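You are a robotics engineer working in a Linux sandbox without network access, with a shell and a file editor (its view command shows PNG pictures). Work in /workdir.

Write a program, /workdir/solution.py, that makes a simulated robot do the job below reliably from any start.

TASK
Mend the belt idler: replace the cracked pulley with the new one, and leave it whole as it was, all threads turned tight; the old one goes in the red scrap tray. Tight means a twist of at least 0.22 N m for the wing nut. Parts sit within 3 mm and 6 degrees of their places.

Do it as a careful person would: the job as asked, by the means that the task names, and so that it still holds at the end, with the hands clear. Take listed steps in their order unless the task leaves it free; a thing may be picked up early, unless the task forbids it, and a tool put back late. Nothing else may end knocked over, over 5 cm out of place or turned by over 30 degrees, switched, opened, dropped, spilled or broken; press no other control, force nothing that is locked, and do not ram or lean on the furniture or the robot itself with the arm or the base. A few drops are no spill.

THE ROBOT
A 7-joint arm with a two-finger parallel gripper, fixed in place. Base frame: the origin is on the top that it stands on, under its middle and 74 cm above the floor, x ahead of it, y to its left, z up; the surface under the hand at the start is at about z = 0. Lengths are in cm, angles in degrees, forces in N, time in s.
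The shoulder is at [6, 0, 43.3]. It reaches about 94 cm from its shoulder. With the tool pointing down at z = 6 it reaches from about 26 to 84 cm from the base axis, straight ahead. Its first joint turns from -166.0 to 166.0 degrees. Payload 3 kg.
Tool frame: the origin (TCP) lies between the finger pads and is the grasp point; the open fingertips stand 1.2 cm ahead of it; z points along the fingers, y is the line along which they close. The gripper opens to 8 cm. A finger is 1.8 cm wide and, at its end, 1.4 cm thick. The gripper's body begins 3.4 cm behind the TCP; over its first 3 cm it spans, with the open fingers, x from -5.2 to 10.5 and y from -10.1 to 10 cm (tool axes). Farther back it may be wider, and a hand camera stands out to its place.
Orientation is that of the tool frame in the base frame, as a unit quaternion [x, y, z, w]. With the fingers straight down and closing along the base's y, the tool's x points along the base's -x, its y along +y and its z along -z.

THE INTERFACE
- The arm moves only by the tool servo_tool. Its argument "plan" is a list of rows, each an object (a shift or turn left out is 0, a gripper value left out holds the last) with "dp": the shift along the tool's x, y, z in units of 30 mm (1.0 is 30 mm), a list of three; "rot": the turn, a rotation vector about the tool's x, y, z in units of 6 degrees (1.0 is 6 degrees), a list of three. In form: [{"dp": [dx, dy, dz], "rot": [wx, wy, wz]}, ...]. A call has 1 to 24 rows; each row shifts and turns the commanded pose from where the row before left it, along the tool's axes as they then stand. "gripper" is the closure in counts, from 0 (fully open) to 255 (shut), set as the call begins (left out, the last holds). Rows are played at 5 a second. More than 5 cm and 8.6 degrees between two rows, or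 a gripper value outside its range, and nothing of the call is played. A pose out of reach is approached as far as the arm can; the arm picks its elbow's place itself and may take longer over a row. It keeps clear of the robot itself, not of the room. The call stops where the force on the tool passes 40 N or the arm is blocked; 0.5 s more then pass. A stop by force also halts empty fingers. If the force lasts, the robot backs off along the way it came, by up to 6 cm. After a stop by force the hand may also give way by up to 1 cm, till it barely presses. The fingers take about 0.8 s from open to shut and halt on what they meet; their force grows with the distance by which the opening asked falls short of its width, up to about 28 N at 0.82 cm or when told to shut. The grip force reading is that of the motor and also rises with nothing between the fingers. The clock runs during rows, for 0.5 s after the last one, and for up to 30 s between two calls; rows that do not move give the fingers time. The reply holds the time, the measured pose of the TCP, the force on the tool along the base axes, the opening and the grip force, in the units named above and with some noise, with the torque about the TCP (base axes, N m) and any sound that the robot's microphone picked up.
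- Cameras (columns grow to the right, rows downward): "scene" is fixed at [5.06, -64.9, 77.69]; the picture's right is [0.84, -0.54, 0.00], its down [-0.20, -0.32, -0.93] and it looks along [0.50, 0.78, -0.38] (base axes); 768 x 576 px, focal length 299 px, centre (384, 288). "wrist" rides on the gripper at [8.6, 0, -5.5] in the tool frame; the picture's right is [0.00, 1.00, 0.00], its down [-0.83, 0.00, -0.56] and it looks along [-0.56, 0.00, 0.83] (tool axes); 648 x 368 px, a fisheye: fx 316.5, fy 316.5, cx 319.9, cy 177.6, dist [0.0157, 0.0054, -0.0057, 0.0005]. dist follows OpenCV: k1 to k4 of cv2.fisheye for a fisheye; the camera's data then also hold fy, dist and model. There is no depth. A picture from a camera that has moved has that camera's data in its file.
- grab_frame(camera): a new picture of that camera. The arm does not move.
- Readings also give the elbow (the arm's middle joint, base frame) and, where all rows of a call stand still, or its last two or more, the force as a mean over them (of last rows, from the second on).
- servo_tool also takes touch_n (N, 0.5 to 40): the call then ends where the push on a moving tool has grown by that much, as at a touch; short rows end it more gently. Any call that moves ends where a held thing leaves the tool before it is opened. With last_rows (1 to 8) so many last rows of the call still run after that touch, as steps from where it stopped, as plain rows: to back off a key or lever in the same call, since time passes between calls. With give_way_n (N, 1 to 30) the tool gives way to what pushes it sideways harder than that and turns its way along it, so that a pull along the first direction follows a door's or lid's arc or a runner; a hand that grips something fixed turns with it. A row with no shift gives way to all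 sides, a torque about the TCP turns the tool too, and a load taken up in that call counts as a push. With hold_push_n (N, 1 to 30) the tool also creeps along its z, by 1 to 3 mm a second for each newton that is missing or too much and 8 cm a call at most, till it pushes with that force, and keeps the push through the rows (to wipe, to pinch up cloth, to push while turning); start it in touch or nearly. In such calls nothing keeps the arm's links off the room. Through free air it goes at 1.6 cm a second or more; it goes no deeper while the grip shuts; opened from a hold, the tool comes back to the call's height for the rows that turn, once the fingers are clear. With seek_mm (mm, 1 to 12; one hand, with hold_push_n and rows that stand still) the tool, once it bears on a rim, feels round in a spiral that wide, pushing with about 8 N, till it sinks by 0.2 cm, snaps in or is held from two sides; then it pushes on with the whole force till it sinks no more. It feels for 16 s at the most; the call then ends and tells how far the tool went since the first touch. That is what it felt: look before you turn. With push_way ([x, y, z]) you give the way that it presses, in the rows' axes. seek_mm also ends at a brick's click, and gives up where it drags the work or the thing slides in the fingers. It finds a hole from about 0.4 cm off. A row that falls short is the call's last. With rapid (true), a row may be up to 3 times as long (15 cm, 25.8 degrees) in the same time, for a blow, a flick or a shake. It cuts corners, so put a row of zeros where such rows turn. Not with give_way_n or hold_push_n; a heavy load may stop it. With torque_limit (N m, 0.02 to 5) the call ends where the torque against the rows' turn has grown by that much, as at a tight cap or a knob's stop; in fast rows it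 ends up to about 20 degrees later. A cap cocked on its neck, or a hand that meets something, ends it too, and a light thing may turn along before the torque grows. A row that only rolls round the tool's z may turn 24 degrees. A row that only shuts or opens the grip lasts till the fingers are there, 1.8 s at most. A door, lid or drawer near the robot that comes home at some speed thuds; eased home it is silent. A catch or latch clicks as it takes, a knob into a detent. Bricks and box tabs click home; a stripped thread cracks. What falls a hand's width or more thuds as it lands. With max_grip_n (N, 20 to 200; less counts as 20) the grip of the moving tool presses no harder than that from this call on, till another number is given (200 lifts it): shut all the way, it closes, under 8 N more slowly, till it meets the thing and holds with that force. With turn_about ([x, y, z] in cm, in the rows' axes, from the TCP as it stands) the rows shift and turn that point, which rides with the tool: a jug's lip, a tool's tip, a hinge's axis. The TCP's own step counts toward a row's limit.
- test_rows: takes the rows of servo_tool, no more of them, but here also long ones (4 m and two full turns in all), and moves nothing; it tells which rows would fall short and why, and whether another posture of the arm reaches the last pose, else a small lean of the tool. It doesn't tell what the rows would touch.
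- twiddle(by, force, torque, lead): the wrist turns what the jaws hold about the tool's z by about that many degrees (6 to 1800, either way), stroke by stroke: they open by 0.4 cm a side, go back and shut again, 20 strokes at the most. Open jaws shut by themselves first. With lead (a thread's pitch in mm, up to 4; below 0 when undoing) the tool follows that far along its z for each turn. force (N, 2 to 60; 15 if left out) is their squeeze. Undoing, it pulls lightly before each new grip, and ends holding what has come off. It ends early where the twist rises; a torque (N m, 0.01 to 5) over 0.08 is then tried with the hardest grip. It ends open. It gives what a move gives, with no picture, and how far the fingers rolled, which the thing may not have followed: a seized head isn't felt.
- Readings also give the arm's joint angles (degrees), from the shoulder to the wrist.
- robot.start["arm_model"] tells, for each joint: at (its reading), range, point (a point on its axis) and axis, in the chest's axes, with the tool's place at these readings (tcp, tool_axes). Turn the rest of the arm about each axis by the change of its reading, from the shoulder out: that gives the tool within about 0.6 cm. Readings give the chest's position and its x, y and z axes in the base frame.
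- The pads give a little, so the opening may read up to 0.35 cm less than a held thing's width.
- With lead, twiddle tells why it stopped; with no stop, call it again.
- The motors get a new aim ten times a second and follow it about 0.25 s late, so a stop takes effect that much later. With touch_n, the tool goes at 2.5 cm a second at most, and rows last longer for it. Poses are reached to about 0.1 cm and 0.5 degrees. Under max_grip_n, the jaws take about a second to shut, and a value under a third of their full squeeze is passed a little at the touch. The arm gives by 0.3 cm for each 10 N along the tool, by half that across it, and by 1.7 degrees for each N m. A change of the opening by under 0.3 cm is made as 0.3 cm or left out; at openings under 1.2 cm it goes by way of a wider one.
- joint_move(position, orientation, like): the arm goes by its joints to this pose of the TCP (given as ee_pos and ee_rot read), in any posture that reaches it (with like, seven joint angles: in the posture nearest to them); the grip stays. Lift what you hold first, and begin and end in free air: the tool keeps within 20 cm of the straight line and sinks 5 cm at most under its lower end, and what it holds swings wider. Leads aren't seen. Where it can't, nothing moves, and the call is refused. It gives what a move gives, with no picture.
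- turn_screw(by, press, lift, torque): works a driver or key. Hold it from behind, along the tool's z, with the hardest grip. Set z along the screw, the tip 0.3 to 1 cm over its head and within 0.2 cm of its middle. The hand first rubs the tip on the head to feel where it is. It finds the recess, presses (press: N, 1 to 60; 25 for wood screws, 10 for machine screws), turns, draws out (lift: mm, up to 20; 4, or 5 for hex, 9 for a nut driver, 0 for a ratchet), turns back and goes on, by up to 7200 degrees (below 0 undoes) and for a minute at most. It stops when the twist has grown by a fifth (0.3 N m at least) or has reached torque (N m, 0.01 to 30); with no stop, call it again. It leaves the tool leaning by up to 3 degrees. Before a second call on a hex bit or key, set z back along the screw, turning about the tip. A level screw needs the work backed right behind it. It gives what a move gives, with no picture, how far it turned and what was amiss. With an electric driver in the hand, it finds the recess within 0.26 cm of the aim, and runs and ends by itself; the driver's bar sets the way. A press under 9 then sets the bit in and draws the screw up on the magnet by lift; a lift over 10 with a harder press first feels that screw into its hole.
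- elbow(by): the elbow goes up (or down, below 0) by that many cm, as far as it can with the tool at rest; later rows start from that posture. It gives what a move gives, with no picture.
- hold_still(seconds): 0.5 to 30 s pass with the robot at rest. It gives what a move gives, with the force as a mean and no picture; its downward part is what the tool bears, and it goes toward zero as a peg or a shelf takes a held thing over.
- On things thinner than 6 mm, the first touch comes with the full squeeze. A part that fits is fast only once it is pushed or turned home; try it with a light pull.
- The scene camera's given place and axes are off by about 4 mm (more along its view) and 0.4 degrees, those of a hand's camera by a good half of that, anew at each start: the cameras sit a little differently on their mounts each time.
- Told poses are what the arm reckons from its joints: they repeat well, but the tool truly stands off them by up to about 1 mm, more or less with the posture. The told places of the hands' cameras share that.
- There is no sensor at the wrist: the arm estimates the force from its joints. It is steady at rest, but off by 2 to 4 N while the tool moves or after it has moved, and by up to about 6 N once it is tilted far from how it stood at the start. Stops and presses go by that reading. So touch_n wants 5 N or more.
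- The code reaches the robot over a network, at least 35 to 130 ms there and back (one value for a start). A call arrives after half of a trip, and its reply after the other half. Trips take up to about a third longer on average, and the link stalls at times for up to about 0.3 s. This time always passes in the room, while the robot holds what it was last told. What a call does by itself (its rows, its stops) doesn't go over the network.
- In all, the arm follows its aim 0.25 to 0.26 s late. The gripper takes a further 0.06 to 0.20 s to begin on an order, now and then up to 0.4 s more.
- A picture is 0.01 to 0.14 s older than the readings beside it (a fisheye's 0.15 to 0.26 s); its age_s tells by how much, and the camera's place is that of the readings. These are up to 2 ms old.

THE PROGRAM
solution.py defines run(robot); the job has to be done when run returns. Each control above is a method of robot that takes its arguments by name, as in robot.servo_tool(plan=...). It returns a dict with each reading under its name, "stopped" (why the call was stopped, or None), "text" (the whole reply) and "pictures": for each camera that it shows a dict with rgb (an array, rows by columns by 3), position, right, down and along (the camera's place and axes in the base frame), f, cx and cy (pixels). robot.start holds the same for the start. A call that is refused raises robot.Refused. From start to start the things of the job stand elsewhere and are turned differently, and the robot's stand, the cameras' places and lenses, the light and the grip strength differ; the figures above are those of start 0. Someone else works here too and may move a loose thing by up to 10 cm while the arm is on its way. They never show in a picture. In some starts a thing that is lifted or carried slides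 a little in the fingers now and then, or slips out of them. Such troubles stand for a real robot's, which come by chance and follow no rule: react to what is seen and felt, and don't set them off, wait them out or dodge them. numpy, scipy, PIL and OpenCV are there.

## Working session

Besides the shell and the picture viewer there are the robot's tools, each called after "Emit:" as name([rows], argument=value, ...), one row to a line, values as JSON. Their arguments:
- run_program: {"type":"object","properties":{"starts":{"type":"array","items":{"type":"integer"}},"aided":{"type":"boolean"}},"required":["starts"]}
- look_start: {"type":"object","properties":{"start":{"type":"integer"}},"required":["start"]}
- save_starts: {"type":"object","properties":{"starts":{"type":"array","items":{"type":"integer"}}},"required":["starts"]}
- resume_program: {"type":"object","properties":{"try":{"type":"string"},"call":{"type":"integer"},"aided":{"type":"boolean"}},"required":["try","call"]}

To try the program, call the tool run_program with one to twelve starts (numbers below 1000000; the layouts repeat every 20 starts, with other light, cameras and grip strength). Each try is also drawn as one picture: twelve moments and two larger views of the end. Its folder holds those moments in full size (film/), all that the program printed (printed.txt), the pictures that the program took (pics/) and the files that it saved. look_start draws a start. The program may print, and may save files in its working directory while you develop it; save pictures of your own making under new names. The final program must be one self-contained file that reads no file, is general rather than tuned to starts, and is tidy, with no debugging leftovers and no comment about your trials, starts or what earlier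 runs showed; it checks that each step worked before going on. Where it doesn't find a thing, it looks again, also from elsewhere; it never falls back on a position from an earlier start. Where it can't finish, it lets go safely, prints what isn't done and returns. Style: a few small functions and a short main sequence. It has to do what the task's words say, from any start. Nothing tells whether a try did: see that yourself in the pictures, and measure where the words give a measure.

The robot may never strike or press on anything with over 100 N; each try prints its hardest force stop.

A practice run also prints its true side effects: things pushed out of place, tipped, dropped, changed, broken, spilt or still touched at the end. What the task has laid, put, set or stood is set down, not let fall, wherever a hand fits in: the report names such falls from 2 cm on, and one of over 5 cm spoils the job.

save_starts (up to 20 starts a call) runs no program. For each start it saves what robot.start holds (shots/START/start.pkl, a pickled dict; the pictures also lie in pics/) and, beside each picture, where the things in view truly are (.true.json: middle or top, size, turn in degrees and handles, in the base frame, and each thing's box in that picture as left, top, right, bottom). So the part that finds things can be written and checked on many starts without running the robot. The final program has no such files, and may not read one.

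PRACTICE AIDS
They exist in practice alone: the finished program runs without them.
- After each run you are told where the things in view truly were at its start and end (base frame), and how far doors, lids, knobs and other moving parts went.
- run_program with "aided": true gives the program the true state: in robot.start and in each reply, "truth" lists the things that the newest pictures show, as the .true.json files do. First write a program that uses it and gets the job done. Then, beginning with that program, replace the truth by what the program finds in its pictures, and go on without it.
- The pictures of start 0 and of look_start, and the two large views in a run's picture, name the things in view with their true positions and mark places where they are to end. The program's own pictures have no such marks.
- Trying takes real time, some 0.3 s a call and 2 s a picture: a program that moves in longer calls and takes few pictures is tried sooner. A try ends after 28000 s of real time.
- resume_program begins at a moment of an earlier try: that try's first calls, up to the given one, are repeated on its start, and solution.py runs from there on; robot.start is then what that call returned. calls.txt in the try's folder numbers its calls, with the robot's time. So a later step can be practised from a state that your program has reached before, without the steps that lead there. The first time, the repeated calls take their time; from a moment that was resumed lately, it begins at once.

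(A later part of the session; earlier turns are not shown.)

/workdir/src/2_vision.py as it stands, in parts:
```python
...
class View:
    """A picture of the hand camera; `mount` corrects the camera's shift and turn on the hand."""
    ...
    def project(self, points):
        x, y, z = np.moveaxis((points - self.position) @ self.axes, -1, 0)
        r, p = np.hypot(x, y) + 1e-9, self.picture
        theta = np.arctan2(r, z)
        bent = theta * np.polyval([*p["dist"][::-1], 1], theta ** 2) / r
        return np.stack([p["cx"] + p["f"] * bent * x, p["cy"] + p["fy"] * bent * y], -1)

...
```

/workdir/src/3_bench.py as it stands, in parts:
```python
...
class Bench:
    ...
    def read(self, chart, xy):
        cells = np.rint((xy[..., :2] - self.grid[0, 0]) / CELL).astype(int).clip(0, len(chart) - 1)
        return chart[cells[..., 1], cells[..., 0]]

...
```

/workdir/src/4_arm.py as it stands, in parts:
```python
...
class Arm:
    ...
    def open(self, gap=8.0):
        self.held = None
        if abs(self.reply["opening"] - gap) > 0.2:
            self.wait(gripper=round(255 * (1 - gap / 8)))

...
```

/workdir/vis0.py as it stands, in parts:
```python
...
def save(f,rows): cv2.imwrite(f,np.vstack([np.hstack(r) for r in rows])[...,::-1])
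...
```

```bash
cd /workdir; for s in 20 28; do echo == $s; grep -v "gripper': 255\|best_pose" runs/020_start$s/log.txt | cut -c1-200 | sed -n '20,140p'; done
```

```text
== 20
 = search(v6,new pulley,[56.51, 20.96],55,0) -> (0.35,[16.71, 72.51, 0.0])
= survey -> 
> find(wing nut) #49
 = spot_on_stud(v13,wing nut) -> [56.51, 20.96, 7.28]
= find -> ([56.51, 20.96, 7.28],v13)
> take_off(wing nut,[56.51, 20.96, 7.28],v13) #53
 = wing_heading(v13,[56.51, 20.96, 7.28]) -> 0
 > unscrew([56.51, 20.96, 7.28],0) #53
> set_down(arr) #126
 . servo {'touch_n': 7} t 213.4 [58.5, 8.49, 1.45] F [-0.2, -0.2, -0.1] T 0.05 op 1.62 ['stopped in row 3: the force on the tool changed by as much a']
> find(wing nut) #132
 = search(v14,wing nut,[58.51, 8.46, 0.0],14,0) -> (0.89,[58.48, 8.42, 0.0])
 = search(v14,wing nut,[58.51, 8.46, 0.0],14,1.50) -> (0.86,[59.02, 7.9, 1.5])
= find -> ([58.48, 8.42, 0.0],v14)
> find(collar) #138
 = spot_on_stud(v15,collar) -> [56.51, 20.96, 6.0]
= find -> ([56.51, 20.96, 6.0],v15)
> take_off(collar,[56.51, 20.96, 6.0],v15) #142
> set_down(arr) #153
 . servo {'touch_n': 7} t 254.2 [49.52, 7.99, 1.38] F [-0.1, 0.9, 0.1] T 0.07 op 2.32 ['stopped in row 2: the force on the tool changed by as much a']
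> find(collar) #159
 = search(v16,collar,[49.51, 7.96, 0.0],14,0) -> (0.94,[49.5, 7.84, 0.0])
 = search(v16,collar,[49.51, 7.96, 0.0],14,1.50) -> (0.82,[49.53, 7.11, 1.5])
= find -> ([49.5, 7.84, 0.0],v16)
> find_tray() #165
 = match_shape(v17,[61.28, 9.9, 41.57],3) -> (0.93,[76.48, 11.9],155)
> find(cracked pulley) #169
 = spot_on_stud(v18,cracked pulley) -> [56.51, 20.96, 3.44]
= find -> ([56.51, 20.96, 3.44],v18)
> take_off(cracked pulley,[56.51, 20.96, 3.44],v18) #173
> set_down(arr,(0,15,-15)) #182
 . servo {'touch_n': 7} t 299.4 [76.52, 12.0, 2.41] F [0.3, 0.9, 1.8] T 0.06 op 5.31 ['stopped in row 24: the force on the tool changed by as much ']
> find(cracked pulley) #189
 = search(v20,cracked pulley,[76.48, 11.9, 0.4],14,0) -> (0.90,[76.58, 12.02, 0.0])
 = search(v20,cracked pulley,[76.48, 11.9, 0.4],14,1.50) -> (0.55,[75.85, 11.58, 1.5])
 = search(v20,cracked pulley,[76.58, 12.02, 0.0],2.50,0.40) -> (0.87,[76.39, 11.91, 0.4])
= find -> ([76.39, 11.91, 0.4],v20)
> find(new pulley) #195
 = search(v21,new pulley,[32.07, 9.71, 0.0],14,0) -> (0.97,[31.94, 9.49, 0.0])
 = search(v21,new pulley,[32.07, 9.71, 0.0],14,1.50) -> (0.54,[31.26, 9.1, 1.5])
= find -> ([31.94, 9.49, 0.0],v21)
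> pick_up(new pulley,[31.94, 9.49, 0.0],v21) #199
 = search(v22,new pulley,[31.94, 9.49, 0.0],1.50,0.00) -> (0.98,[31.93, 9.47, 0.0])
> put_on_stud() #212
 . servo {} t 332.8 [56.38, 20.96, 11.47] F [-0.3, 1.0, 0.7] T -0.06 op 0.0 ['stopped in row 14: the held thing left the tool; the command']
 !! put_on_stud Trouble the new pulley slipped
> find(new pulley) #214
 = spot_on_stud(v23,new pulley) -> None
 = search(v23,new pulley,[56.38, 20.96, 1.5],14,0) -> (0.88,[53.58, 8.37, 0.0])
 = search(v23,new pulley,[56.38, 20.96, 1.5],14,1.50) -> (0.43,[53.07, 9.55, 1.5])
= find -> ([53.58, 8.37, 0.0],v23)
> pick_up(new pulley,[53.58, 8.37, 0.0],v23) #219
 = search(v24,new pulley,[53.58, 8.37, 0.0],1.50,0.00) -> (0.89,[53.6, 8.24, 0.0])
> put_on_stud() #235
 . elbow {'by': 20} t 360.1 [56.5, 20.95, 11.54] F [0.1, 0.1, -0.6] T -0.07 op 5.22 ['out of reach, approached as far as the arm can: row 1']
 . elbow {'by': 20} t 361.0 [56.5, 20.95, 11.54] F [0.1, 0.1, -0.6] T -0.06 op 5.22 ['out of reach, approached as far as the arm can: row 1']
 . elbow {'by': 20} t 362.0 [56.5, 20.95, 11.54] F [0.1, 0.1, -0.6] T -0.06 op 5.22 ['out of reach, approached as far as the arm can: row 1']
 . elbow {'by': 20} t 362.9 [56.5, 20.95, 11.54] F [0.1, 0.3, -0.6] T -0.07 op 5.22 ['out of reach, approached as far as the arm can: row 1']
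 = search(v25,new pulley,[56.5, 20.95, 11.54],1.50,9.54) -> (0.53,[56.45, 20.91, 9.54])
 = in_hand(new pulley) -> (0.53,-0.05,-0.04)
 . servo {'touch_n': 7} t 375.9 [56.47, 20.97, 5.46] F [-0.4, 0.5, 1.2] T 0.01 op 5.22 ['stopped in row 19: the force on the tool changed by as much ']
> find(new pulley) #248
 = spot_on_stud(v26,new pulley) -> [56.51, 20.96, 3.4]
= find -> ([56.51, 20.96, 3.4],v26)
> find(collar) #252
 = search(v27,collar,[49.5, 7.84, 0.0],14,0) -> (0.94,[49.52, 8.0, 0.0])
 = search(v27,collar,[49.5, 7.84, 0.0],14,1.50) -> (0.76,[49.14, 8.63, 1.5])
= find -> ([49.52, 8.0, 0.0],v27)
> pick_up(collar,[49.52, 8.0, 0.0],v27) #256
 = search(v28,collar,[49.52, 8.0, 0.0],1.50,0.00) -> (0.92,[49.45, 8.0, 0.0])
> put_on_stud() #266
 . elbow {'by': 20} t 402.6 [56.56, 20.97, 10.95] F [0.3, -0.3, 0.1] T -0.03 op 2.32 ['out of reach, approached as far as the arm can: row 1']
 . elbow {'by': 20} t 403.5 [56.56, 20.97, 10.95] F [0.4, -0.4, 0.2] T -0.04 op 2.32 ['out of reach, approached as far as the arm can: row 1']
 . elbow {'by': 20} t 404.5 [56.56, 20.97, 10.95] F [0.3, -0.4, 0.2] T -0.03 op 2.32 ['out of reach, approached as far as the arm can: row 1']
 . elbow {'by': 20} t 405.4 [56.56, 20.97, 10.95] F [0.4, -0.3, 0.1] T -0.03 op 2.32 ['out of reach, approached as far as the arm can: row 1']
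 = search(v29,collar,[56.55, 20.97, 10.94],1.50,9.54) -> (0.65,[56.45, 20.94, 9.54])
 = in_hand(collar) -> (0.65,-0.10,-0.03)
 . servo {'touch_n': 7} t 415.2 [56.52, 20.98, 7.4] F [0.2, 1.3, 0.8] T 0.0 op 2.32 ['stopped in row 3: the force on the tool changed by as much a']
> find(collar) #279
 = spot_on_stud(v30,collar) -> None
 = search(v30,collar,[56.51, 20.96, 6.0],14,0) -> (0.35,[60.9, 21.49, 0.0])
 = search(v30,collar,[56.51, 20.96, 6.0],14,1.50) -> (0.34,[59.75, 21.45, 1.5])
 = search(v31,collar,[56.76, 21.23, 39.59],45,0) -> (0.41,[56.95, 21.06, 0.0])
 = search(v32,collar,[56.41, 21.25, 39.6],45,0) -> (0.45,[57.18, 20.69, 0.0])
 = search(v33,collar,[56.81, 21.04, 39.5],45,0) -> (0.49,[56.84, 20.63, 0.0])
 = search(v34,collar,[49.7, 17.95, 39.57],45,0) -> (0.61,[58.0, 21.35, 0.0])
 = search(v35,collar,[58.0, 21.35, 0.0],14,0) -> (0.36,[60.18, 22.44, 0.0])
 = search(v35,collar,[58.0, 21.35, 0.0],14,1.50) -> (0.33,[59.7, 23.14, 1.5])
 = search(v36,collar,[49.62, 18.31, 39.57],45,0) -> (0.49,[58.14, 21.06, 0.0])
 = search(v37,collar,[52.75, -6.31, 39.65],45,0) -> (0.54,[57.76, 25.89, 0.0])
 = search(v38,collar,[57.76, 25.89, 0.0],14,0) -> (0.38,[56.5, 22.1, 0.0])
 = search(v38,collar,[57.76, 25.89, 0.0],14,1.50) -> (0.39,[56.34, 21.7, 1.5])
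 = search(v39,collar,[52.85, -5.93, 39.67],45,0) -> (0.39,[58.08, 26.1, 0.0])
 = search(v40,collar,[43.29, -28.85, 39.69],45,0) -> (0.25,[76.75, 5.88, 0.0])
 = search(v41,collar,[43.58, -28.52, 39.68],45,0) -> (0.24,[60.64, -1.17, 0.0])
 = search(v42,collar,[34.95, 37.28, 39.5],45,0) -> (0.61,[60.45, 18.12, 0.0])
 = search(v43,collar,[60.45, 18.12, 0.0],14,0) -> (0.29,[49.38, 27.49, 0.0])
 = search(v43,collar,[60.45, 18.12, 0.0],14,1.50) -> (0.32,[51.19, 26.15, 1.5])
 = search(v44,collar,[34.64, 37.59, 39.59],45,0) -> (0.19,[68.24, 53.96, 0.0])
 = search(v45,collar,[12.4, 46.81, 39.66],45,0) -> (0.24,[49.59, 21.91, 0.0])
 = search(v46,collar,[12.01, 46.81, 39.57],45,0) -> (0.19,[2.96, 62.56, 0.0])
 !! find Trouble the collar is not to be seen
> find(collar) #349
 = search(v47,collar,[56.64, 21.12, 39.48],45,0) -> (0.20,[54.53, 17.28, 0.0])
 = search(v48,collar,[56.45, 21.18, 39.48],45,0) -> (0.45,[57.13, 20.87, 0.0])
 = search(v49,collar,[56.77, 20.97, 39.46],45,0) -> (0.23,[77.07, 11.96, 0.0])
 = search(v50,collar,[49.53, 17.96, 39.47],45,0) -> (0.58,[57.99, 21.23, 0.0])
 = search(v51,collar,[57.99, 21.23, 0.0],14,0) -> (0.37,[60.27, 22.56, 0.0])
 = search(v51,collar,[57.99, 21.23, 0.0],14,1.50) -> (0.30,[59.78, 23.11, 1.5])
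 = search(v52,collar,[49.56, 18.34, 39.51],45,0) -> (0.62,[57.97, 21.1, 0.0])
 = search(v53,collar,[57.97, 21.1, 0.0],14,0) -> (0.32,[51.54, 22.38, 0.0])
 = search(v53,collar,[57.97, 21.1, 0.0],14,1.50) -> (0.39,[52.79, 22.06, 1.5])
 = search(v54,collar,[52.79, -6.31, 39.65],45,0) -> (0.53,[57.75, 25.86, 0.0])
 = search(v55,collar,[57.75, 25.86, 0.0],14,0) -> (0.34,[56.45, 21.93, 0.0])
 = search(v55,collar,[57.75, 25.86, 0.0],14,1.50) -> (0.38,[56.97, 21.4, 1.5])
 = search(v56,collar,[52.8, -5.85, 39.59],45,0) -> (0.59,[57.68, 25.7, 0.0])
 = search(v57,collar,[57.68, 25.7, 0.0],14,0) -> (0.38,[56.35, 21.65, 0.0])
 = search(v57,collar,[57.68, 25.7, 0.0],14,1.50) -> (0.41,[56.44, 21.45, 1.5])
 = search(v58,collar,[43.33, -28.8, 39.71],45,0) -> (0.23,[76.77, 5.83, 0.0])
 = search(v59,collar,[43.57, -28.48, 39.64],45,0) -> (0.24,[60.0, -2.45, 0.0])
 = search(v60,collar,[34.91, 37.33, 39.6],45,0) -> (0.68,[60.55, 18.07, 0.0])
== 28
 = search(v6,new pulley,[56.5, 26.04],55,0) -> (0.91,[27.69, 29.43, 0.0])
= survey -> 
> find(wing nut) #49
 = spot_on_stud(v13,wing nut) -> [56.5, 26.04, 7.24]
= find -> ([56.5, 26.04, 7.24],v13)
> take_off(wing nut,[56.5, 26.04, 7.24],v13) #53
 = wing_heading(v13,[56.5, 26.04, 7.24]) -> 0
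 > unscrew([56.5, 26.04, 7.24],0) #53
> set_down(arr) #130
 . servo {'touch_n': 7} t 211.4 [57.98, 14.08, 1.36] F [2.5, -0.9, 2.4] T 0.14 op 1.59 ['stopped in row 3: the force on the tool changed by as much a']
> find(wing nut) #136
 = search(v14,wing nut,[58.0, 14.04, 0.0],14,0) -> (0.78,[57.95, 14.13, 0.0])
 = search(v14,wing nut,[58.0, 14.04, 0.0],14,1.50) -> (0.67,[57.75, 13.38, 1.5])
= find -> ([57.95, 14.13, 0.0],v14)
> find(collar) #142
 = spot_on_stud(v15,collar) -> [56.5, 26.04, 6.0]
= find -> ([56.5, 26.04, 6.0],v15)
> take_off(collar,[56.5, 26.04, 6.0],v15) #146
> set_down(arr) #158
 . servo {'touch_n': 7} t 249.8 [48.01, 13.55, 1.44] F [3.7, 1.1, -0.5] T 0.07 op 2.29 ['stopped in row 3: the force on the tool changed by as much a']
> find(collar) #164
 = search(v16,collar,[48.0, 13.54, 0.0],14,0) -> (0.91,[47.94, 13.47, 0.0])
 = search(v16,collar,[48.0, 13.54, 0.0],14,1.50) -> (0.78,[47.4, 12.94, 1.5])
= find -> ([47.94, 13.47, 0.0],v16)
> find_tray() #170
 = match_shape(v17,[59.39, 16.39, 41.6],3) -> (0.93,[74.19, 20.79],170)
> find(cracked pulley) #174
 = spot_on_stud(v18,cracked pulley) -> [56.5, 26.04, 3.4]
= find -> ([56.5, 26.04, 3.4],v18)
> take_off(cracked pulley,[56.5, 26.04, 3.4],v18) #178
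> set_down(arr,(0,15,-15)) #189
 . servo {'touch_n': 7} t 297.0 [74.24, 20.9, 2.41] F [1.9, 1.7, 0.1] T 0.27 op 5.29 ['stopped in row 24: the force on the tool changed by as much ']
> find(cracked pulley) #196
 = search(v20,cracked pulley,[74.19, 20.79, 0.4],14,0) -> (0.89,[74.3, 21.0, 0.0])
 = search(v20,cracked pulley,[74.19, 20.79, 0.4],14,1.50) -> (0.56,[73.71, 20.39, 1.5])
 = search(v20,cracked pulley,[74.3, 21.0, 0.0],2.50,0.40) -> (0.88,[74.14, 20.83, 0.4])
= find -> ([74.14, 20.83, 0.4],v20)
> find(new pulley) #202
 = search(v21,new pulley,[27.69, 29.43, 0.0],14,0) -> (0.86,[27.57, 29.34, 0.0])
 = search(v21,new pulley,[27.69, 29.43, 0.0],14,1.50) -> (0.46,[26.79, 29.56, 1.5])
= find -> ([27.57, 29.34, 0.0],v21)
> pick_up(new pulley,[27.57, 29.34, 0.0],v21) #206
 = search(v22,new pulley,[27.57, 29.34, 0.0],1.50,0.00) -> (0.96,[27.52, 29.35, 0.0])
> put_on_stud() #220
 . elbow {'by': 20} t 332.1 [56.47, 26.01, 11.51] F [3.7, 2.8, -0.3] T -0.09 op 5.25 ['out of reach, approached as far as the arm can: row 1']
 . elbow {'by': 20} t 333.2 [56.46, 26.04, 11.56] F [3.4, 3.0, -0.4] T 0.02 op 5.25 ['out of reach, approached as far as the arm can: row 1']
 = search(v23,new pulley,[56.47, 26.04, 11.54],1.50,9.54) -> (0.62,[56.31, 26.06, 9.54])
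 = in_hand(new pulley) -> (0.62,-0.16,0.02)
 . servo {'touch_n': 7} t 345.7 [56.45, 26.01, 5.46] F [2.0, 1.2, 1.1] T 0.12 op 5.25 ['stopped in row 19: the force on the tool changed by as much ']
> find(new pulley) #231
 = spot_on_stud(v24,new pulley) -> [56.5, 26.04, 3.4]
= find -> ([56.5, 26.04, 3.4],v24)
> find(collar) #235
 = search(v25,collar,[47.94, 13.47, 0.0],14,0) -> (0.92,[47.94, 13.49, 0.0])
 = search(v25,collar,[47.94, 13.47, 0.0],14,1.50) -> (0.77,[47.39, 12.95, 1.5])
= find -> ([47.94, 13.49, 0.0],v25)
> pick_up(collar,[47.94, 13.49, 0.0],v25) #239
 = search(v26,collar,[47.94, 13.49, 0.0],1.50,0.00) -> (0.89,[47.91, 13.42, 0.0])
> put_on_stud() #257
 . elbow {'by': 20} t 377.8 [56.49, 26.06, 11.0] F [2.5, 0.6, -1.8] T 0.14 op 2.29 ['out of reach, approached as far as the arm can: row 1']
 . elbow {'by': 20} t 378.7 [56.49, 26.06, 11.0] F [2.4, 0.5, -1.9] T 0.14 op 2.29 ['out of reach, approached as far as the arm can: row 1']
 . elbow {'by': 20} t 379.6 [56.49, 26.06, 11.0] F [2.4, 0.4, -1.7] T 0.14 op 2.29 ['out of reach, approached as far as the arm can: row 1']
 . elbow {'by': 20} t 380.5 [56.49, 26.06, 11.0] F [2.4, 0.7, -1.7] T 0.14 op 2.29 ['out of reach, approached as far as the arm can: row 1']
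 = search(v27,collar,[56.51, 26.09, 10.88],1.50,9.48) -> (0.52,[56.45, 26.1, 9.48])
 = in_hand(collar) -> (0.52,-0.06,0.01)
 . servo {'touch_n': 7} t 389.4 [56.55, 26.03, 9.57] F [2.6, 0.9, 0.2] T 0.0 op 2.29 ['stopped in row 12: the force on the tool changed by as much ']
 . servo {'hold_push_n': 10, 'seek_mm': 5} t 392.8 [56.46, 26.06, 7.36] F [4.0, 1.9, 0.7] T 0.06 op 2.29 ['the tool went since the first touch: [-0.05, 0.0, -2.19]', 'stopped in row 3: it sank and bea
> find(collar) #274
 = spot_on_stud(v28,collar) -> None
 = search(v28,collar,[56.5, 26.04, 6.0],14,0) -> (0.36,[61.04, 26.44, 0.0])
 = search(v28,collar,[56.5, 26.04, 6.0],14,1.50) -> (0.37,[59.89, 26.37, 1.5])
 = search(v29,collar,[55.69, 25.65, 39.69],45,0) -> (0.25,[74.96, 20.09, 0.0])
 = search(v30,collar,[55.76, 25.6, 39.7],45,0) -> (0.23,[57.39, 26.75, 0.0])
 = search(v31,collar,[55.72, 25.77, 39.68],45,0) -> (0.30,[57.22, 26.33, 0.0])
 = search(v32,collar,[47.75, 21.68, 39.7],45,0) -> (0.59,[58.38, 26.48, 0.0])
 = search(v33,collar,[58.38, 26.48, 0.0],14,0) -> (0.54,[59.21, 26.69, 0.0])
 = search(v33,collar,[58.38, 26.48, 0.0],14,1.50) -> (0.59,[58.62, 26.54, 1.5])
= find -> ([58.62, 26.54, 1.5],v33)
> pick_up(collar,[58.62, 26.54, 1.5],v33) #300
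 = search(v34,collar,[58.62, 26.54, 1.5],1.50,1.50) -> (0.35,[59.8, 27.06, 1.5])
 !! pick_up Trouble the collar has moved
> find(collar) #305
 = search(v35,collar,[58.62, 26.54, 1.5],14,0) -> (0.56,[59.15, 26.73, 0.0])
 = search(v35,collar,[58.62, 26.54, 1.5],14,1.50) -> (0.57,[58.59, 26.59, 1.5])
= find -> ([58.59, 26.59, 1.5],v35)
> pick_up(collar,[58.59, 26.59, 1.5],v35) #310
 = search(v36,collar,[58.59, 26.59, 1.5],1.50,1.50) -> (0.32,[58.57, 27.2, 1.5])
 !! pick_up Trouble the collar has moved
> find(collar) #315
 = search(v37,collar,[58.59, 26.59, 1.5],14,0) -> (0.50,[59.09, 26.66, 0.0])
 = search(v37,collar,[58.59, 26.59, 1.5],14,1.50) -> (0.56,[58.53, 26.53, 1.5])
= find -> ([58.53, 26.53, 1.5],v37)
> pick_up(collar,[58.53, 26.53, 1.5],v37) #320
 = search(v38,collar,[58.53, 26.53, 1.5],1.50,1.50) -> (0.33,[59.99, 27.03, 1.5])
 !! pick_up Trouble the collar has moved
> find(collar) #325
 = search(v39,collar,[58.53, 26.53, 1.5],14,0) -> (0.54,[59.17, 26.76, 0.0])
 = search(v39,collar,[58.53, 26.53, 1.5],14,1.50) -> (0.56,[58.6, 26.58, 1.5])
= find -> ([58.6, 26.58, 1.5],v39)
> pick_up(collar,[58.6, 26.58, 1.5],v39) #330
 = search(v40,collar,[58.6, 26.58, 1.5],1.50,1.50) -> (0.35,[59.92, 26.97, 1.5])
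 !! pick_up Trouble the collar has moved
> find(collar) #335
 = search(v41,collar,[58.6, 26.58, 1.5],14,0) -> (0.46,[59.11, 26.7, 0.0])
 = search(v41,collar,[58.6, 26.58, 1.5],14,1.50) -> (0.52,[58.54, 26.55, 1.5])
= find -> ([58.54, 26.55, 1.5],v41)
> pick_up(collar,[58.54, 26.55, 1.5],v41) #340
 = search(v42,collar,[58.54, 26.55, 1.5],1.50,1.50) -> (0.35,[59.83, 26.75, 1.5])
 !! pick_up Trouble the collar has moved
> find(collar) #345
 = search(v43,collar,[58.54, 26.55, 1.5],14,0) -> (0.52,[59.19, 26.73, 0.0])
 = search(v43,collar,[58.54, 26.55, 1.5],14,1.50) -> (0.56,[58.62, 26.59, 1.5])
= find -> ([58.62, 26.59, 1.5],v43)
> pick_up(collar,[58.62, 26.59, 1.5],v43) #350
 = search(v44,collar,[58.62, 26.59, 1.5],1.50,1.50) -> (0.36,[59.93, 26.97, 1.5])
 !! pick_up Trouble the collar has moved
> find(collar) #355
 = search(v45,collar,[58.62, 26.59, 1.5],14,0) -> (0.46,[59.08, 26.68, 0.0])
 = search(v45,collar,[58.62, 26.59, 1.5],14,1.50) -> (0.52,[58.52, 26.55, 1.5])
= find -> ([58.52, 26.55, 1.5],v45)
> pick_up(collar,[58.52, 26.55, 1.5],v45) #360
```

```bash
cd /workdir; for s in 42; do echo == $s; grep -v "best_pose" runs/020_start$s/log.txt | cut -c1-200 | sed -n '20,260p'; done
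```

```text
== 42
 = search(v5,new pulley,[51.26, -14.51],55,0) -> (0.54,[26.96, -14.33, 0.0])
 = search(v6,new pulley,[51.26, -14.51],55,0) -> (0.42,[10.89, 40.07, 0.0])
= survey -> 
> find(wing nut) #49
 = spot_on_stud(v13,wing nut) -> [51.26, -14.51, 7.32]
= find -> ([51.26, -14.51, 7.32],v13)
> take_off(wing nut,[51.26, -14.51, 7.32],v13) #53
 = wing_heading(v13,[51.26, -14.51, 7.32]) -> 135
 > unscrew([51.26, -14.51, 7.32],135) #53
  . servo {'gripper': 255} t 77.5 [51.32, -14.52, 8.73] F [2.4, -1.3, -0.7] T -0.03 op 1.6 []
  . servo {'gripper': 255} t 87.3 [51.27, -14.53, 8.77] F [-0.8, -0.2, -0.5] T 0.01 op 1.6 []
  . servo {'gripper': 255} t 96.1 [51.27, -14.52, 8.87] F [1.6, -0.7, -1.4] T 0.04 op 1.6 []
  . servo {'gripper': 255} t 104.7 [51.28, -14.53, 8.91] F [-0.5, -1.2, -1.8] T 0.03 op 1.6 []
  . servo {'gripper': 255} t 113.6 [51.29, -14.54, 8.95] F [0.3, -1.3, 0.1] T 0.05 op 1.6 []
  . servo {'gripper': 255} t 122.2 [51.27, -14.5, 9.04] F [-0.9, -0.8, -1.0] T 0.0 op 1.6 []
  . servo {'gripper': 255} t 131.0 [51.27, -14.51, 9.06] F [0.2, 0.2, -1.6] T 0.07 op 1.6 []
  . servo {'gripper': 255} t 141.1 [51.29, -14.56, 9.19] F [-0.3, -1.3, -1.1] T -0.12 op 1.6 []
  . servo {'gripper': 255} t 149.9 [51.25, -14.54, 9.17] F [-0.3, -0.6, 0.6] T 0.01 op 1.6 []
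  . servo {'gripper': 255} t 160.0 [51.26, -14.54, 9.31] F [-0.4, 0.7, 0.1] T -0.07 op 1.6 []
  . servo {'gripper': 255} t 169.0 [51.27, -14.54, 9.34] F [-1.7, -0.1, -0.9] T 0.03 op 1.6 []
  . servo {'gripper': 255} t 178.0 [51.26, -14.52, 9.38] F [-1.0, -0.5, 1.2] T -0.1 op 1.6 []
  . servo {'touch_n': 7} t 181.8 [51.26, -14.49, 9.42] F [-1.1, -0.2, 0.1] T 0.11 op 1.6 ['stopped in row 5: the force on the tool changed by as much a']
  . servo {'gripper': 255} t 189.8 [51.29, -14.56, 9.37] F [2.1, 0.3, -0.2] T 0.0 op 1.6 []
> set_down(arr) #132
 . servo {'touch_n': 7} t 204.4 [60.79, -23.02, 1.42] F [-1.2, 0.0, 0.3] T 0.04 op 1.6 ['stopped in row 3: the force on the tool changed by as much a']
> find(wing nut) #138
 = search(v14,wing nut,[60.76, -23.01, 0.0],14,0) -> (0.93,[60.82, -23.05, 0.0])
 = search(v14,wing nut,[60.76, -23.01, 0.0],14,1.50) -> (0.84,[61.2, -23.73, 1.5])
= find -> ([60.82, -23.05, 0.0],v14)
> find(collar) #144
 = spot_on_stud(v15,collar) -> [51.26, -14.51, 6.04]
= find -> ([51.26, -14.51, 6.04],v15)
> take_off(collar,[51.26, -14.51, 6.04],v15) #148
 . servo {'gripper': 255} t 232.7 [51.25, -14.54, 7.43] F [2.0, 0.1, 1.0] T 0.08 op 2.3 []
> set_down(arr) #162
 . servo {'touch_n': 7} t 245.1 [43.27, -23.61, 1.4] F [-0.2, -0.7, 0.7] T 0.12 op 2.3 ['stopped in row 3: the force on the tool changed by as much a']
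> find(collar) #168
 = search(v16,collar,[43.26, -23.51, 0.0],14,0) -> (0.90,[43.21, -23.71, 0.0])
 = search(v16,collar,[43.26, -23.51, 0.0],14,1.50) -> (0.76,[42.53, -24.09, 1.5])
= find -> ([43.21, -23.71, 0.0],v16)
> find_tray() #174
 = match_shape(v17,[54.36, -28.17, 41.83],3) -> (0.86,[71.96, -38.57],150)
> find(cracked pulley) #178
 = spot_on_stud(v18,cracked pulley) -> [51.26, -14.51, 3.4]
= find -> ([51.26, -14.51, 3.4],v18)
> take_off(cracked pulley,[51.26, -14.51, 3.4],v18) #182
 . servo {'gripper': 255} t 270.5 [51.27, -14.54, 5.42] F [0.8, -0.6, -2.8] T 0.07 op 5.29 []
> set_down(arr,(0,15,-15)) #188
 . servo {'touch_n': 7} t 286.1 [72.06, -38.55, 2.43] F [-0.2, 0.1, 0.9] T 0.02 op 5.29 ['stopped in row 24: the force on the tool changed by as much ']
> find(cracked pulley) #195
 = search(v20,cracked pulley,[71.96, -38.57, 0.4],14,0) -> (0.89,[71.86, -38.69, 0.0])
 = search(v20,cracked pulley,[71.96, -38.57, 0.4],14,1.50) -> (0.57,[71.83, -37.84, 1.5])
 = search(v20,cracked pulley,[71.86, -38.69, 0.0],2.50,0.40) -> (0.91,[71.85, -38.47, 0.4])
= find -> ([71.85, -38.47, 0.4],v20)
> find(new pulley) #201
 = search(v21,new pulley,[27.2, -14.25, 0.0],14,0) -> (0.80,[27.29, -14.55, 0.0])
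 = search(v21,new pulley,[27.2, -14.25, 0.0],14,1.50) -> (0.56,[26.72, -14.69, 1.5])
= find -> ([27.29, -14.55, 0.0],v21)
> pick_up(new pulley,[27.29, -14.55, 0.0],v21) #206
 = search(v22,new pulley,[27.29, -14.55, 0.0],1.50,0.00) -> (0.98,[27.28, -14.54, 0.0])
 . servo {'gripper': 255} t 316.3 [27.29, -14.47, 2.02] F [0.4, 0.0, 0.1] T 0.09 op 5.3 []
> put_on_stud() #223
 . elbow {'by': 20} t 322.3 [51.21, -14.54, 12.18] F [-0.5, -0.6, -1.4] T -0.1 op 5.29 ['out of reach, approached as far as the arm can: row 1']
 . elbow {'by': 20} t 323.2 [51.19, -14.53, 12.15] F [-0.5, -0.7, -1.5] T -0.11 op 5.29 ['out of reach, approached as far as the arm can: row 1']
 . elbow {'by': 20} t 324.0 [51.19, -14.53, 12.15] F [-0.5, -0.7, -1.5] T -0.1 op 5.29 ['out of reach, approached as far as the arm can: row 1']
 . elbow {'by': 20} t 324.9 [51.19, -14.53, 12.15] F [-0.6, -0.6, -1.5] T -0.11 op 5.29 ['out of reach, approached as far as the arm can: row 1']
 = search(v23,new pulley,[51.29, -14.51, 11.58],1.50,9.58) -> (0.49,[51.21, -14.39, 9.58])
 = in_hand(new pulley) -> (0.49,-0.14,0.03)
 . servo {'touch_n': 7} t 338.3 [51.28, -14.49, 5.44] F [0.3, -0.1, 0.3] T 0.07 op 5.29 ['stopped in row 20: the force on the tool changed by as much ']
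> find(new pulley) #237
 = spot_on_stud(v24,new pulley) -> [51.26, -14.51, 3.4]
= find -> ([51.26, -14.51, 3.4],v24)
> find(collar) #241
 = search(v25,collar,[43.21, -23.71, 0.0],14,0) -> (0.90,[43.18, -23.67, 0.0])
 = search(v25,collar,[43.21, -23.71, 0.0],14,1.50) -> (0.74,[42.48, -24.06, 1.5])
= find -> ([43.18, -23.67, 0.0],v25)
> pick_up(collar,[43.18, -23.67, 0.0],v25) #245
 = search(v26,collar,[43.18, -23.67, 0.0],1.50,0.00) -> (0.88,[43.16, -23.69, 0.0])
 . servo {'gripper': 255} t 361.8 [43.14, -23.71, 1.43] F [-1.9, -1.2, 0.7] T 0.0 op 2.3 []
> put_on_stud() #259
 . elbow {'by': 20} t 367.1 [51.3, -14.55, 10.94] F [-2.7, 0.0, 0.3] T -0.05 op 2.3 ['out of reach, approached as far as the arm can: row 1']
 = search(v27,collar,[51.21, -14.51, 10.94],1.50,9.54) -> (0.56,[51.15, -14.4, 9.54])
 = in_hand(collar) -> (0.56,-0.12,0.04)
 . servo {'touch_n': 7} t 375.9 [51.28, -14.51, 9.65] F [-2.5, -0.4, -0.4] T -0.02 op 2.3 ['stopped in row 12: the force on the tool changed by as much ']
 . servo {'hold_push_n': 10, 'seek_mm': 5} t 379.7 [51.19, -14.47, 7.43] F [-0.9, -0.3, -0.1] T -0.16 op 2.3 ['the tool went since the first touch: [-0.07, 0.01, -2.19]', 'stopped in row 3: it sank an
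> find(collar) #273
 = spot_on_stud(v28,collar) -> None
 = search(v28,collar,[51.26, -14.51, 6.0],14,0) -> (0.33,[54.83, -17.55, 0.0])
 = search(v28,collar,[51.26, -14.51, 6.0],14,1.50) -> (0.35,[53.95, -16.77, 1.5])
 = search(v29,collar,[51.26, -14.68, 39.87],45,0) -> (0.57,[51.58, -15.02, 0.0])
 = search(v30,collar,[51.58, -15.02, 0.0],14,0) -> (0.43,[52.78, -9.98, 0.0])
 = search(v30,collar,[51.58, -15.02, 0.0],14,1.50) -> (0.45,[52.46, -11.14, 1.5])
 = search(v31,collar,[51.38, -14.66, 39.93],45,0) -> (0.55,[51.33, -14.94, 0.0])
 = search(v32,collar,[51.33, -14.94, 0.0],14,0) -> (0.36,[48.33, -10.82, 0.0])
 = search(v32,collar,[51.33, -14.94, 0.0],14,1.50) -> (0.39,[49.1, -11.71, 1.5])
 = search(v33,collar,[51.14, -14.52, 39.89],45,0) -> (0.54,[51.48, -15.02, 0.0])
 = search(v34,collar,[51.48, -15.02, 0.0],14,0) -> (0.45,[55.99, -13.56, 0.0])
 = search(v34,collar,[51.48, -15.02, 0.0],14,1.50) -> (0.40,[54.84, -13.93, 1.5])
 = search(v35,collar,[50.52, -14.25, 39.9],45,0) -> (0.59,[51.12, -14.95, 0.0])
 = search(v36,collar,[51.12, -14.95, 0.0],14,0) -> (0.40,[55.96, -16.32, 0.0])
 = search(v36,collar,[51.12, -14.95, 0.0],14,1.50) -> (0.35,[55.11, -14.71, 1.5])
 = search(v37,collar,[50.66, -14.52, 39.93],45,0) -> (0.48,[51.35, -15.09, 0.0])
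 = search(v38,collar,[37.44, -34.59, 39.97],45,0) -> (0.49,[53.91, -11.29, 0.0])
 = search(v39,collar,[37.42, -34.85, 40.02],45,0) -> (0.52,[54.0, -11.43, 0.0])
 = search(v40,collar,[54.0, -11.43, 0.0],14,0) -> (0.48,[53.67, -12.16, 0.0])
 = search(v40,collar,[54.0, -11.43, 0.0],14,1.50) -> (0.49,[53.24, -12.76, 1.5])
 = search(v41,collar,[15.96, -45.72, 39.95],45,0) -> (0.21,[51.13, -23.39, 0.0])
 = search(v42,collar,[15.81, -45.98, 39.95],45,0) -> (0.16,[5.85, -27.79, 0.0])
 = search(v43,collar,[51.75, 9.96, 39.85],45,0) -> (0.66,[51.41, -19.14, 0.0])
 = search(v44,collar,[51.41, -19.14, 0.0],14,0) -> (0.23,[51.94, -8.89, 0.0])
 = search(v44,collar,[51.41, -19.14, 0.0],14,1.50) -> (0.41,[51.61, -7.02, 1.5])
 = search(v45,collar,[51.96, 9.68, 39.86],45,0) -> (0.17,[44.98, 0.42, 0.0])
 = search(v46,collar,[40.65, 31.46, 39.87],45,0) -> (0.18,[75.5, -1.49, 0.0])
 = search(v47,collar,[40.99, 31.41, 39.86],45,0) -> (0.16,[42.64, 53.32, 0.0])
 !! find Trouble the collar is not to be seen
> find(collar) #358
 = search(v48,collar,[51.19, -14.62, 39.93],45,0) -> (0.49,[51.63, -15.03, 0.0])
 = search(v49,collar,[51.39, -14.66, 39.92],45,0) -> (0.47,[51.24, -14.89, 0.0])
 = search(v50,collar,[51.07, -14.59, 39.94],45,0) -> (0.48,[51.57, -14.97, 0.0])
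 = search(v51,collar,[50.59, -14.28, 39.97],45,0) -> (0.40,[51.55, -15.18, 0.0])
 = search(v52,collar,[50.68, -14.6, 39.94],45,0) -> (0.55,[51.46, -15.01, 0.0])
 = search(v53,collar,[51.46, -15.01, 0.0],14,0) -> (0.45,[52.81, -9.92, 0.0])
 = search(v53,collar,[51.46, -15.01, 0.0],14,1.50) -> (0.47,[52.48, -11.1, 1.5])
 = search(v54,collar,[37.51, -34.58, 39.99],45,0) -> (0.24,[54.27, -10.34, 0.0])
 = search(v55,collar,[37.42, -34.88, 39.89],45,0) -> (0.22,[54.3, -10.45, 0.0])
 . servo {} t 539.6 [27.0, -43.14, 31.43] F [0.0, -0.7, -0.8] T -0.15 op 8.01 ['out of reach, approached as far as the arm can: row 10 (row ']
 !! find Trouble the hand did not get there (out of reach)
> find(collar) #393
 = search(v56,collar,[51.14, -14.62, 39.96],45,0) -> (0.49,[51.59, -15.05, 0.0])
 = search(v57,collar,[51.32, -14.65, 39.9],45,0) -> (0.48,[51.71, -14.9, 0.0])
 = search(v58,collar,[51.08, -14.48, 39.96],45,0) -> (0.51,[51.53, -15.02, 0.0])
 = search(v59,collar,[51.53, -15.02, 0.0],14,0) -> (0.45,[56.0, -13.56, 0.0])
 = search(v59,collar,[51.53, -15.02, 0.0],14,1.50) -> (0.45,[54.81, -13.91, 1.5])
 = search(v60,collar,[50.58, -14.27, 39.88],45,0) -> (0.46,[51.31, -15.14, 0.0])
 = search(v61,collar,[50.61, -14.54, 39.9],45,0) -> (0.47,[51.88, -14.95, 0.0])
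 = search(v62,collar,[37.48, -34.65, 39.87],45,0) -> (0.45,[53.96, -11.35, 0.0])
 = search(v63,collar,[37.41, -34.94, 39.89],45,0) -> (0.50,[53.98, -11.37, 0.0])
 . servo {} t 585.8 [27.15, -43.23, 31.38] F [0.8, 0.3, 1.2] T -0.12 op 8.01 ['out of reach, approached as far as the arm can: row 10 (row ']
 !! find Trouble the hand did not get there (out of reach)
> find(collar) #428
 = search(v64,collar,[51.1, -14.58, 39.97],45,0) -> (0.52,[51.64, -15.03, 0.0])
 = search(v65,collar,[51.64, -15.03, 0.0],14,0) -> (0.43,[52.7, -9.91, 0.0])
 = search(v65,collar,[51.64, -15.03, 0.0],14,1.50) -> (0.46,[52.42, -11.04, 1.5])
 = search(v66,collar,[51.35, -14.66, 39.93],45,0) -> (0.58,[51.77, -14.79, 0.0])
 = search(v67,collar,[51.77, -14.79, 0.0],14,0) -> (0.38,[48.05, -10.96, 0.0])
 = search(v67,collar,[51.77, -14.79, 0.0],14,1.50) -> (0.45,[48.9, -11.83, 1.5])
 = search(v68,collar,[51.0, -14.51, 39.95],45,0) -> (0.47,[51.57, -15.0, 0.0])
 = search(v69,collar,[50.54, -14.2, 39.92],45,0) -> (0.36,[51.55, -15.14, 0.0])
 = search(v70,collar,[50.65, -14.44, 39.95],45,0) -> (0.51,[51.53, -15.09, 0.0])
 = search(v71,collar,[51.53, -15.09, 0.0],14,0) -> (0.39,[52.71, -9.84, 0.0])
 = search(v71,collar,[51.53, -15.09, 0.0],14,1.50) -> (0.42,[52.42, -10.99, 1.5])
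 = search(v72,collar,[37.35, -34.6, 39.87],45,0) -> (0.46,[53.97, -11.34, 0.0])
 = search(v73,collar,[37.41, -34.9, 39.92],45,0) -> (0.47,[54.05, -11.4, 0.0])
 . servo {} t 643.4 [27.0, -43.17, 31.39] F [0.4, 0.4, 1.6] T -0.1 op 8.01 ['out of reach, approached as far as the arm can: row 10 (row ']
 !! find Trouble the hand did not get there (out of reach)
> find(collar) #473
 = search(v74,collar,[51.24, -14.72, 39.9],45,0) -> (0.49,[51.61, -15.03, 0.0])
 = search(v75,collar,[51.43, -14.78, 39.91],45,0) -> (0.60,[51.61, -14.8, 0.0])
 = search(v76,collar,[51.61, -14.8, 0.0],14,0) -> (0.34,[48.16, -11.01, 0.0])
 = search(v76,collar,[51.61, -14.8, 0.0],14,1.50) -> (0.38,[48.98, -11.82, 1.5])
 = search(v77,collar,[51.06, -14.58, 39.92],45,0) -> (0.51,[51.43, -15.05, 0.0])
 = search(v78,collar,[51.43, -15.05, 0.0],14,0) -> (0.44,[55.97, -13.59, 0.0])
 = search(v78,collar,[51.43, -15.05, 0.0],14,1.50) -> (0.43,[54.79, -13.94, 1.5])
 = search(v79,collar,[50.62, -14.34, 39.91],45,0) -> (0.38,[51.27, -15.18, 0.0])
 = search(v80,collar,[50.73, -14.62, 39.91],45,0) -> (0.50,[51.36, -15.11, 0.0])
 = search(v81,collar,[51.36, -15.11, 0.0],14,0) -> (0.43,[52.89, -9.83, 0.0])
 = search(v81,collar,[51.36, -15.11, 0.0],14,1.50) -> (0.46,[52.54, -11.03, 1.5])
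 = search(v82,collar,[37.52, -34.65, 39.86],45,0) -> (0.57,[53.87, -11.28, 0.0])
 = search(v83,collar,[53.87, -11.28, 0.0],14,0) -> (0.49,[53.7, -12.29, 0.0])
 = search(v83,collar,[53.87, -11.28, 0.0],14,1.50) -> (0.52,[53.27, -12.88, 1.5])
= find -> ([53.27, -12.88, 1.5],v83)
> pick_up(collar,[53.27, -12.88, 1.5],v83) #516
 = search(v84,collar,[53.27, -12.88, 1.5],1.50,1.50) -> (0.34,[54.28, -12.01, 1.5])
 !! pick_up Trouble the collar has moved
> find(collar) #521
 = search(v85,collar,[53.27, -12.88, 1.5],14,0) -> (0.34,[54.29, -11.21, 0.0])
 = search(v85,collar,[53.27, -12.88, 1.5],14,1.50) -> (0.36,[53.22, -13.04, 1.5])
 = spot_on_stud(v86,collar) -> [51.26, -14.51, 6.0]
= find -> ([51.26, -14.51, 6.0],v86)
> find(wing nut) #530
 = search(v87,wing nut,[60.82, -23.05, 0.0],14,0) -> (0.94,[60.83, -23.1, 0.0])
 = search(v87,wing nut,[60.82, -23.05, 0.0],14,1.50) -> (0.86,[60.83, -22.32, 1.5])
= find -> ([60.83, -23.1, 0.0],v87)
> pick_up(wing nut,[60.83, -23.1, 0.0],v87) #534
 = wing_heading(v87,[60.83, -23.1, 0.0]) -> 96
 = search(v88,wing nut,[60.83, -23.1, 0.0],1.50,0.00) -> (0.62,[60.84, -23.05, 0.0])
 . servo {'gripper': 255} t 729.9 [60.82, -23.04, 1.42] F [-0.7, 0.0, -1.7] T 0.0 op 1.6 []
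> put_on_stud(117.22) #545
 . elbow {'by': 20} t 735.0 [51.35, -14.51, 10.98] F [-2.1, 0.0, 0.0] T -0.07 op 1.6 ['out of reach, approached as far as the arm can: row 1']
 . elbow {'by': 20} t 735.8 [51.32, -14.5, 10.96] F [-2.0, 0.0, 0.1] T -0.07 op 1.6 ['out of reach, approached as far as the arm can: row 1']
 . elbow {'by': 20} t 736.7 [51.32, -14.5, 10.95] F [-2.0, 0.0, 0.0] T -0.06 op 1.6 ['out of reach, approached as far as the arm can: row 1']
 . elbow {'by': 20} t 737.5 [51.32, -14.5, 10.95] F [-2.0, 0.0, 0.0] T -0.06 op 1.6 ['out of reach, approached as far as the arm can: row 1']
 = search(v89,wing nut,[51.3, -14.52, 10.93],1.50,9.53) -> (0.49,[51.31, -14.52, 9.53])
 = in_hand(wing nut) -> (0.49,-0.00,-0.00)
 . servo {'touch_n': 7} t 744.2 [51.26, -14.52, 9.42] F [-2.3, -0.5, 0.6] T -0.03 op 1.6 ['stopped in row 13: the force on the tool changed by as much ']
 . servo {'hold_push_n': 10, 'seek_mm': 5} t 749.7 [51.26, -14.52, 9.41] F [-2.1, -0.9, 1.4] T -0.06 op 1.6 ['the tool went since the first touch: [-0.01, 0.0, -0.01]', 'stopped in row 3: it sank and 
> screw_on() #558
 . servo {'gripper': 255} t 754.5 [51.26, -14.53, 9.31] F [-2.4, -1.2, 0.8] T -0.06 op 1.6 []
 . servo {'gripper': 255} t 763.6 [51.25, -14.51, 9.26] F [0.8, -1.1, 0.3] T -0.08 op 1.6 []
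 . servo {'gripper': 255} t 772.4 [51.26, -14.51, 9.19] F [-1.2, 0.5, 0.8] T -0.06 op 1.6 []
 . servo {'gripper': 255} t 781.2 [51.24, -14.48, 9.13] F [-0.7, 0.0, -2.5] T -0.07 op 1.6 []
 . servo {'gripper': 255} t 790.0 [51.28, -14.54, 9.1] F [-2.7, -1.7, -0.6] T -0.07 op 1.6 []
 . servo {'gripper': 255} t 798.7 [51.25, -14.51, 9.04] F [-0.8, -1.8, -0.6] T 0.01 op 1.6 []
 . servo {'gripper': 255} t 807.5 [51.29, -14.53, 8.96] F [-2.0, -0.6, -1.1] T -0.06 op 1.6 []
 . servo {'gripper': 255} t 816.6 [51.25, -14.48, 8.94] F [-0.5, 0.1, 0.7] T -0.03 op 1.6 []
 . servo {'gripper': 255} t 825.6 [51.28, -14.54, 8.82] F [1.8, 0.7, 1.3] T 0.05 op 1.6 []
 . servo {'gripper': 255} t 834.5 [51.27, -14.54, 8.76] F [0.4, 0.5, -0.1] T -0.02 op 1.6 []
 . servo {'gripper': 255} t 843.0 [51.26, -14.5, 8.69] F [-2.1, 1.4, -0.4] T -0.1 op 1.6 []
 > draw_tight() #613
  . servo {} t 848.0 [51.27, -14.5, 8.63] F [-2.8, -0.9, 1.1] T -0.07 op 1.6 []
 = draw_tight -> False
 . servo {'gripper': 255} t 854.8 [51.27, -14.51, 8.65] F [0.2, 0.1, 0.8] T -0.15 op 1.6 []
 . servo {'torque_limit': 0.45} t 859.6 [51.27, -14.49, 8.58] F [-2.0, -1.1, 0.2] T -0.08 op 1.6 ['stopped in row 18: the torque grew by the amount asked; the ']
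 > draw_tight() #619
  . servo {} t 860.4 [51.27, -14.49, 8.58] F [-2.9, -1.5, 0.4] T 0.21 op 1.6 []
  . servo {} t 861.2 [51.27, -14.49, 8.58] F [-2.0, -1.8, 0.5] T 0.26 op 1.62 []
  . servo {} t 862.0 [51.27, -14.49, 8.58] F [-2.0, -2.0, 1.4] T 0.09 op 1.63 []
 = draw_tight -> False
 . servo {'gripper': 255} t 868.4 [51.25, -14.49, 8.65] F [1.8, -0.4, -1.3] T -0.04 op 1.6 []
 . servo {'torque_limit': 0.45} t 870.6 [51.27, -14.49, 8.63] F [0.2, -1.5, 0.3] T 0.22 op 1.62 ['stopped in row 7: the torque grew by the amount asked; the c']
 > draw_tight() #627
  . servo {} t 871.4 [51.27, -14.48, 8.63] F [-0.2, -1.7, 0.1] T 0.29 op 1.62 []
  . servo {} t 872.2 [51.28, -14.47, 8.63] F [-0.8, -1.7, -0.9] T 0.31 op 1.63 []
  . servo {} t 872.9 [51.28, -14.48, 8.63] F [-1.7, -1.8, -1.5] T 0.31 op 1.67 []
  . servo {} t 873.7 [51.27, -14.49, 8.63] F [-1.8, -2.3, -0.6] T 0.4 op 1.67 []
  . servo {} t 874.4 [51.27, -14.5, 8.63] F [-2.5, -1.2, -0.3] T 0.53 op 1.68 []
  . servo {} t 875.2 [51.27, -14.5, 8.63] F [-2.1, -0.7, 1.2] T 0.42 op 1.68 []
  . servo {} t 876.0 [51.27, -14.5, 8.63] F [-1.4, -1.1, 0.4] T 0.64 op 1.68 []
  . servo {} t 876.7 [51.27, -14.5, 8.63] F [-1.5, -2.3, 0.4] T 0.51 op 1.68 []
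  . servo {} t 877.5 [51.27, -14.5, 8.63] F [-1.4, -2.8, 0.2] T 0.61 op 1.7 []
  . servo {} t 878.2 [51.27, -14.5, 8.63] F [-3.0, -0.3, 0.6] T 0.89 op 1.7 []
 = draw_tight -> True
> find(wing nut) #638
 = spot_on_stud(v90,wing nut) -> [51.26, -14.51, 7.2]
= find -> ([51.26, -14.51, 7.2],v90)
END 887.8 [ 0.06 -0.17  0.02 -0.    0.06  0.01]
```

```bash
cd /workdir; cat tv.py; cat > crop.py <<'E'
import sys,pickle,numpy as np,cv2
from PIL import Image
exec(open('src/1_head.py').read()+open('src/2_vision.py').read())
def load(run,n):
    d=pickle.load(open(f'runs/{run}/v{n}.pkl','rb')); return View(d['pic'],d['mount'])
def crop(v,p,h=70,s=3):
    u,w=v.project(np.array(p,float)).astype(int)
    im=cv2.copyMakeBorder(v.picture['rgb'],h,h,h,h,0)[w:w+2*h,u:u+2*h]
    return cv2.resize(im,None,fx=s,fy=s,interpolation=cv2.INTER_CUBIC)
def sheet(ims,cols=4,out='pics/a.png'):
    while len(ims)%cols: ims.append(ims[0]*0)
    Image.fromarray(np.vstack([np.hstack(ims[i:i+cols]) for i in range(0,len(ims),cols)])).save(out)
E
cat > t7.py <<'E'
exec(open('crop.py').read())
import re,glob
ims=[]
for r in ['020_start20','020_start28','020_start42','020_start23']:
    L=re.findall(r'spot_on_stud\(v(\d+),([a-z ]+)\) -> (.*)',open(f'runs/{r}/log.txt').read())
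    st=eval(L[0][2])
    for n,p,res in L[:6]:
        if p=='wing nut': continue
        ims.append(crop(load(r,n),[*st[:2],7],70,2))
    while len(ims)%5: ims.append(ims[0]*0)
sheet(ims,5)
E
python3 t7.py
```

```text
import sys,time
from vis0 import runs,truth,L,save,np,cv2,pickle
exec(open('src/1_head.py').read()+open('src/2_vision.py').read())
```

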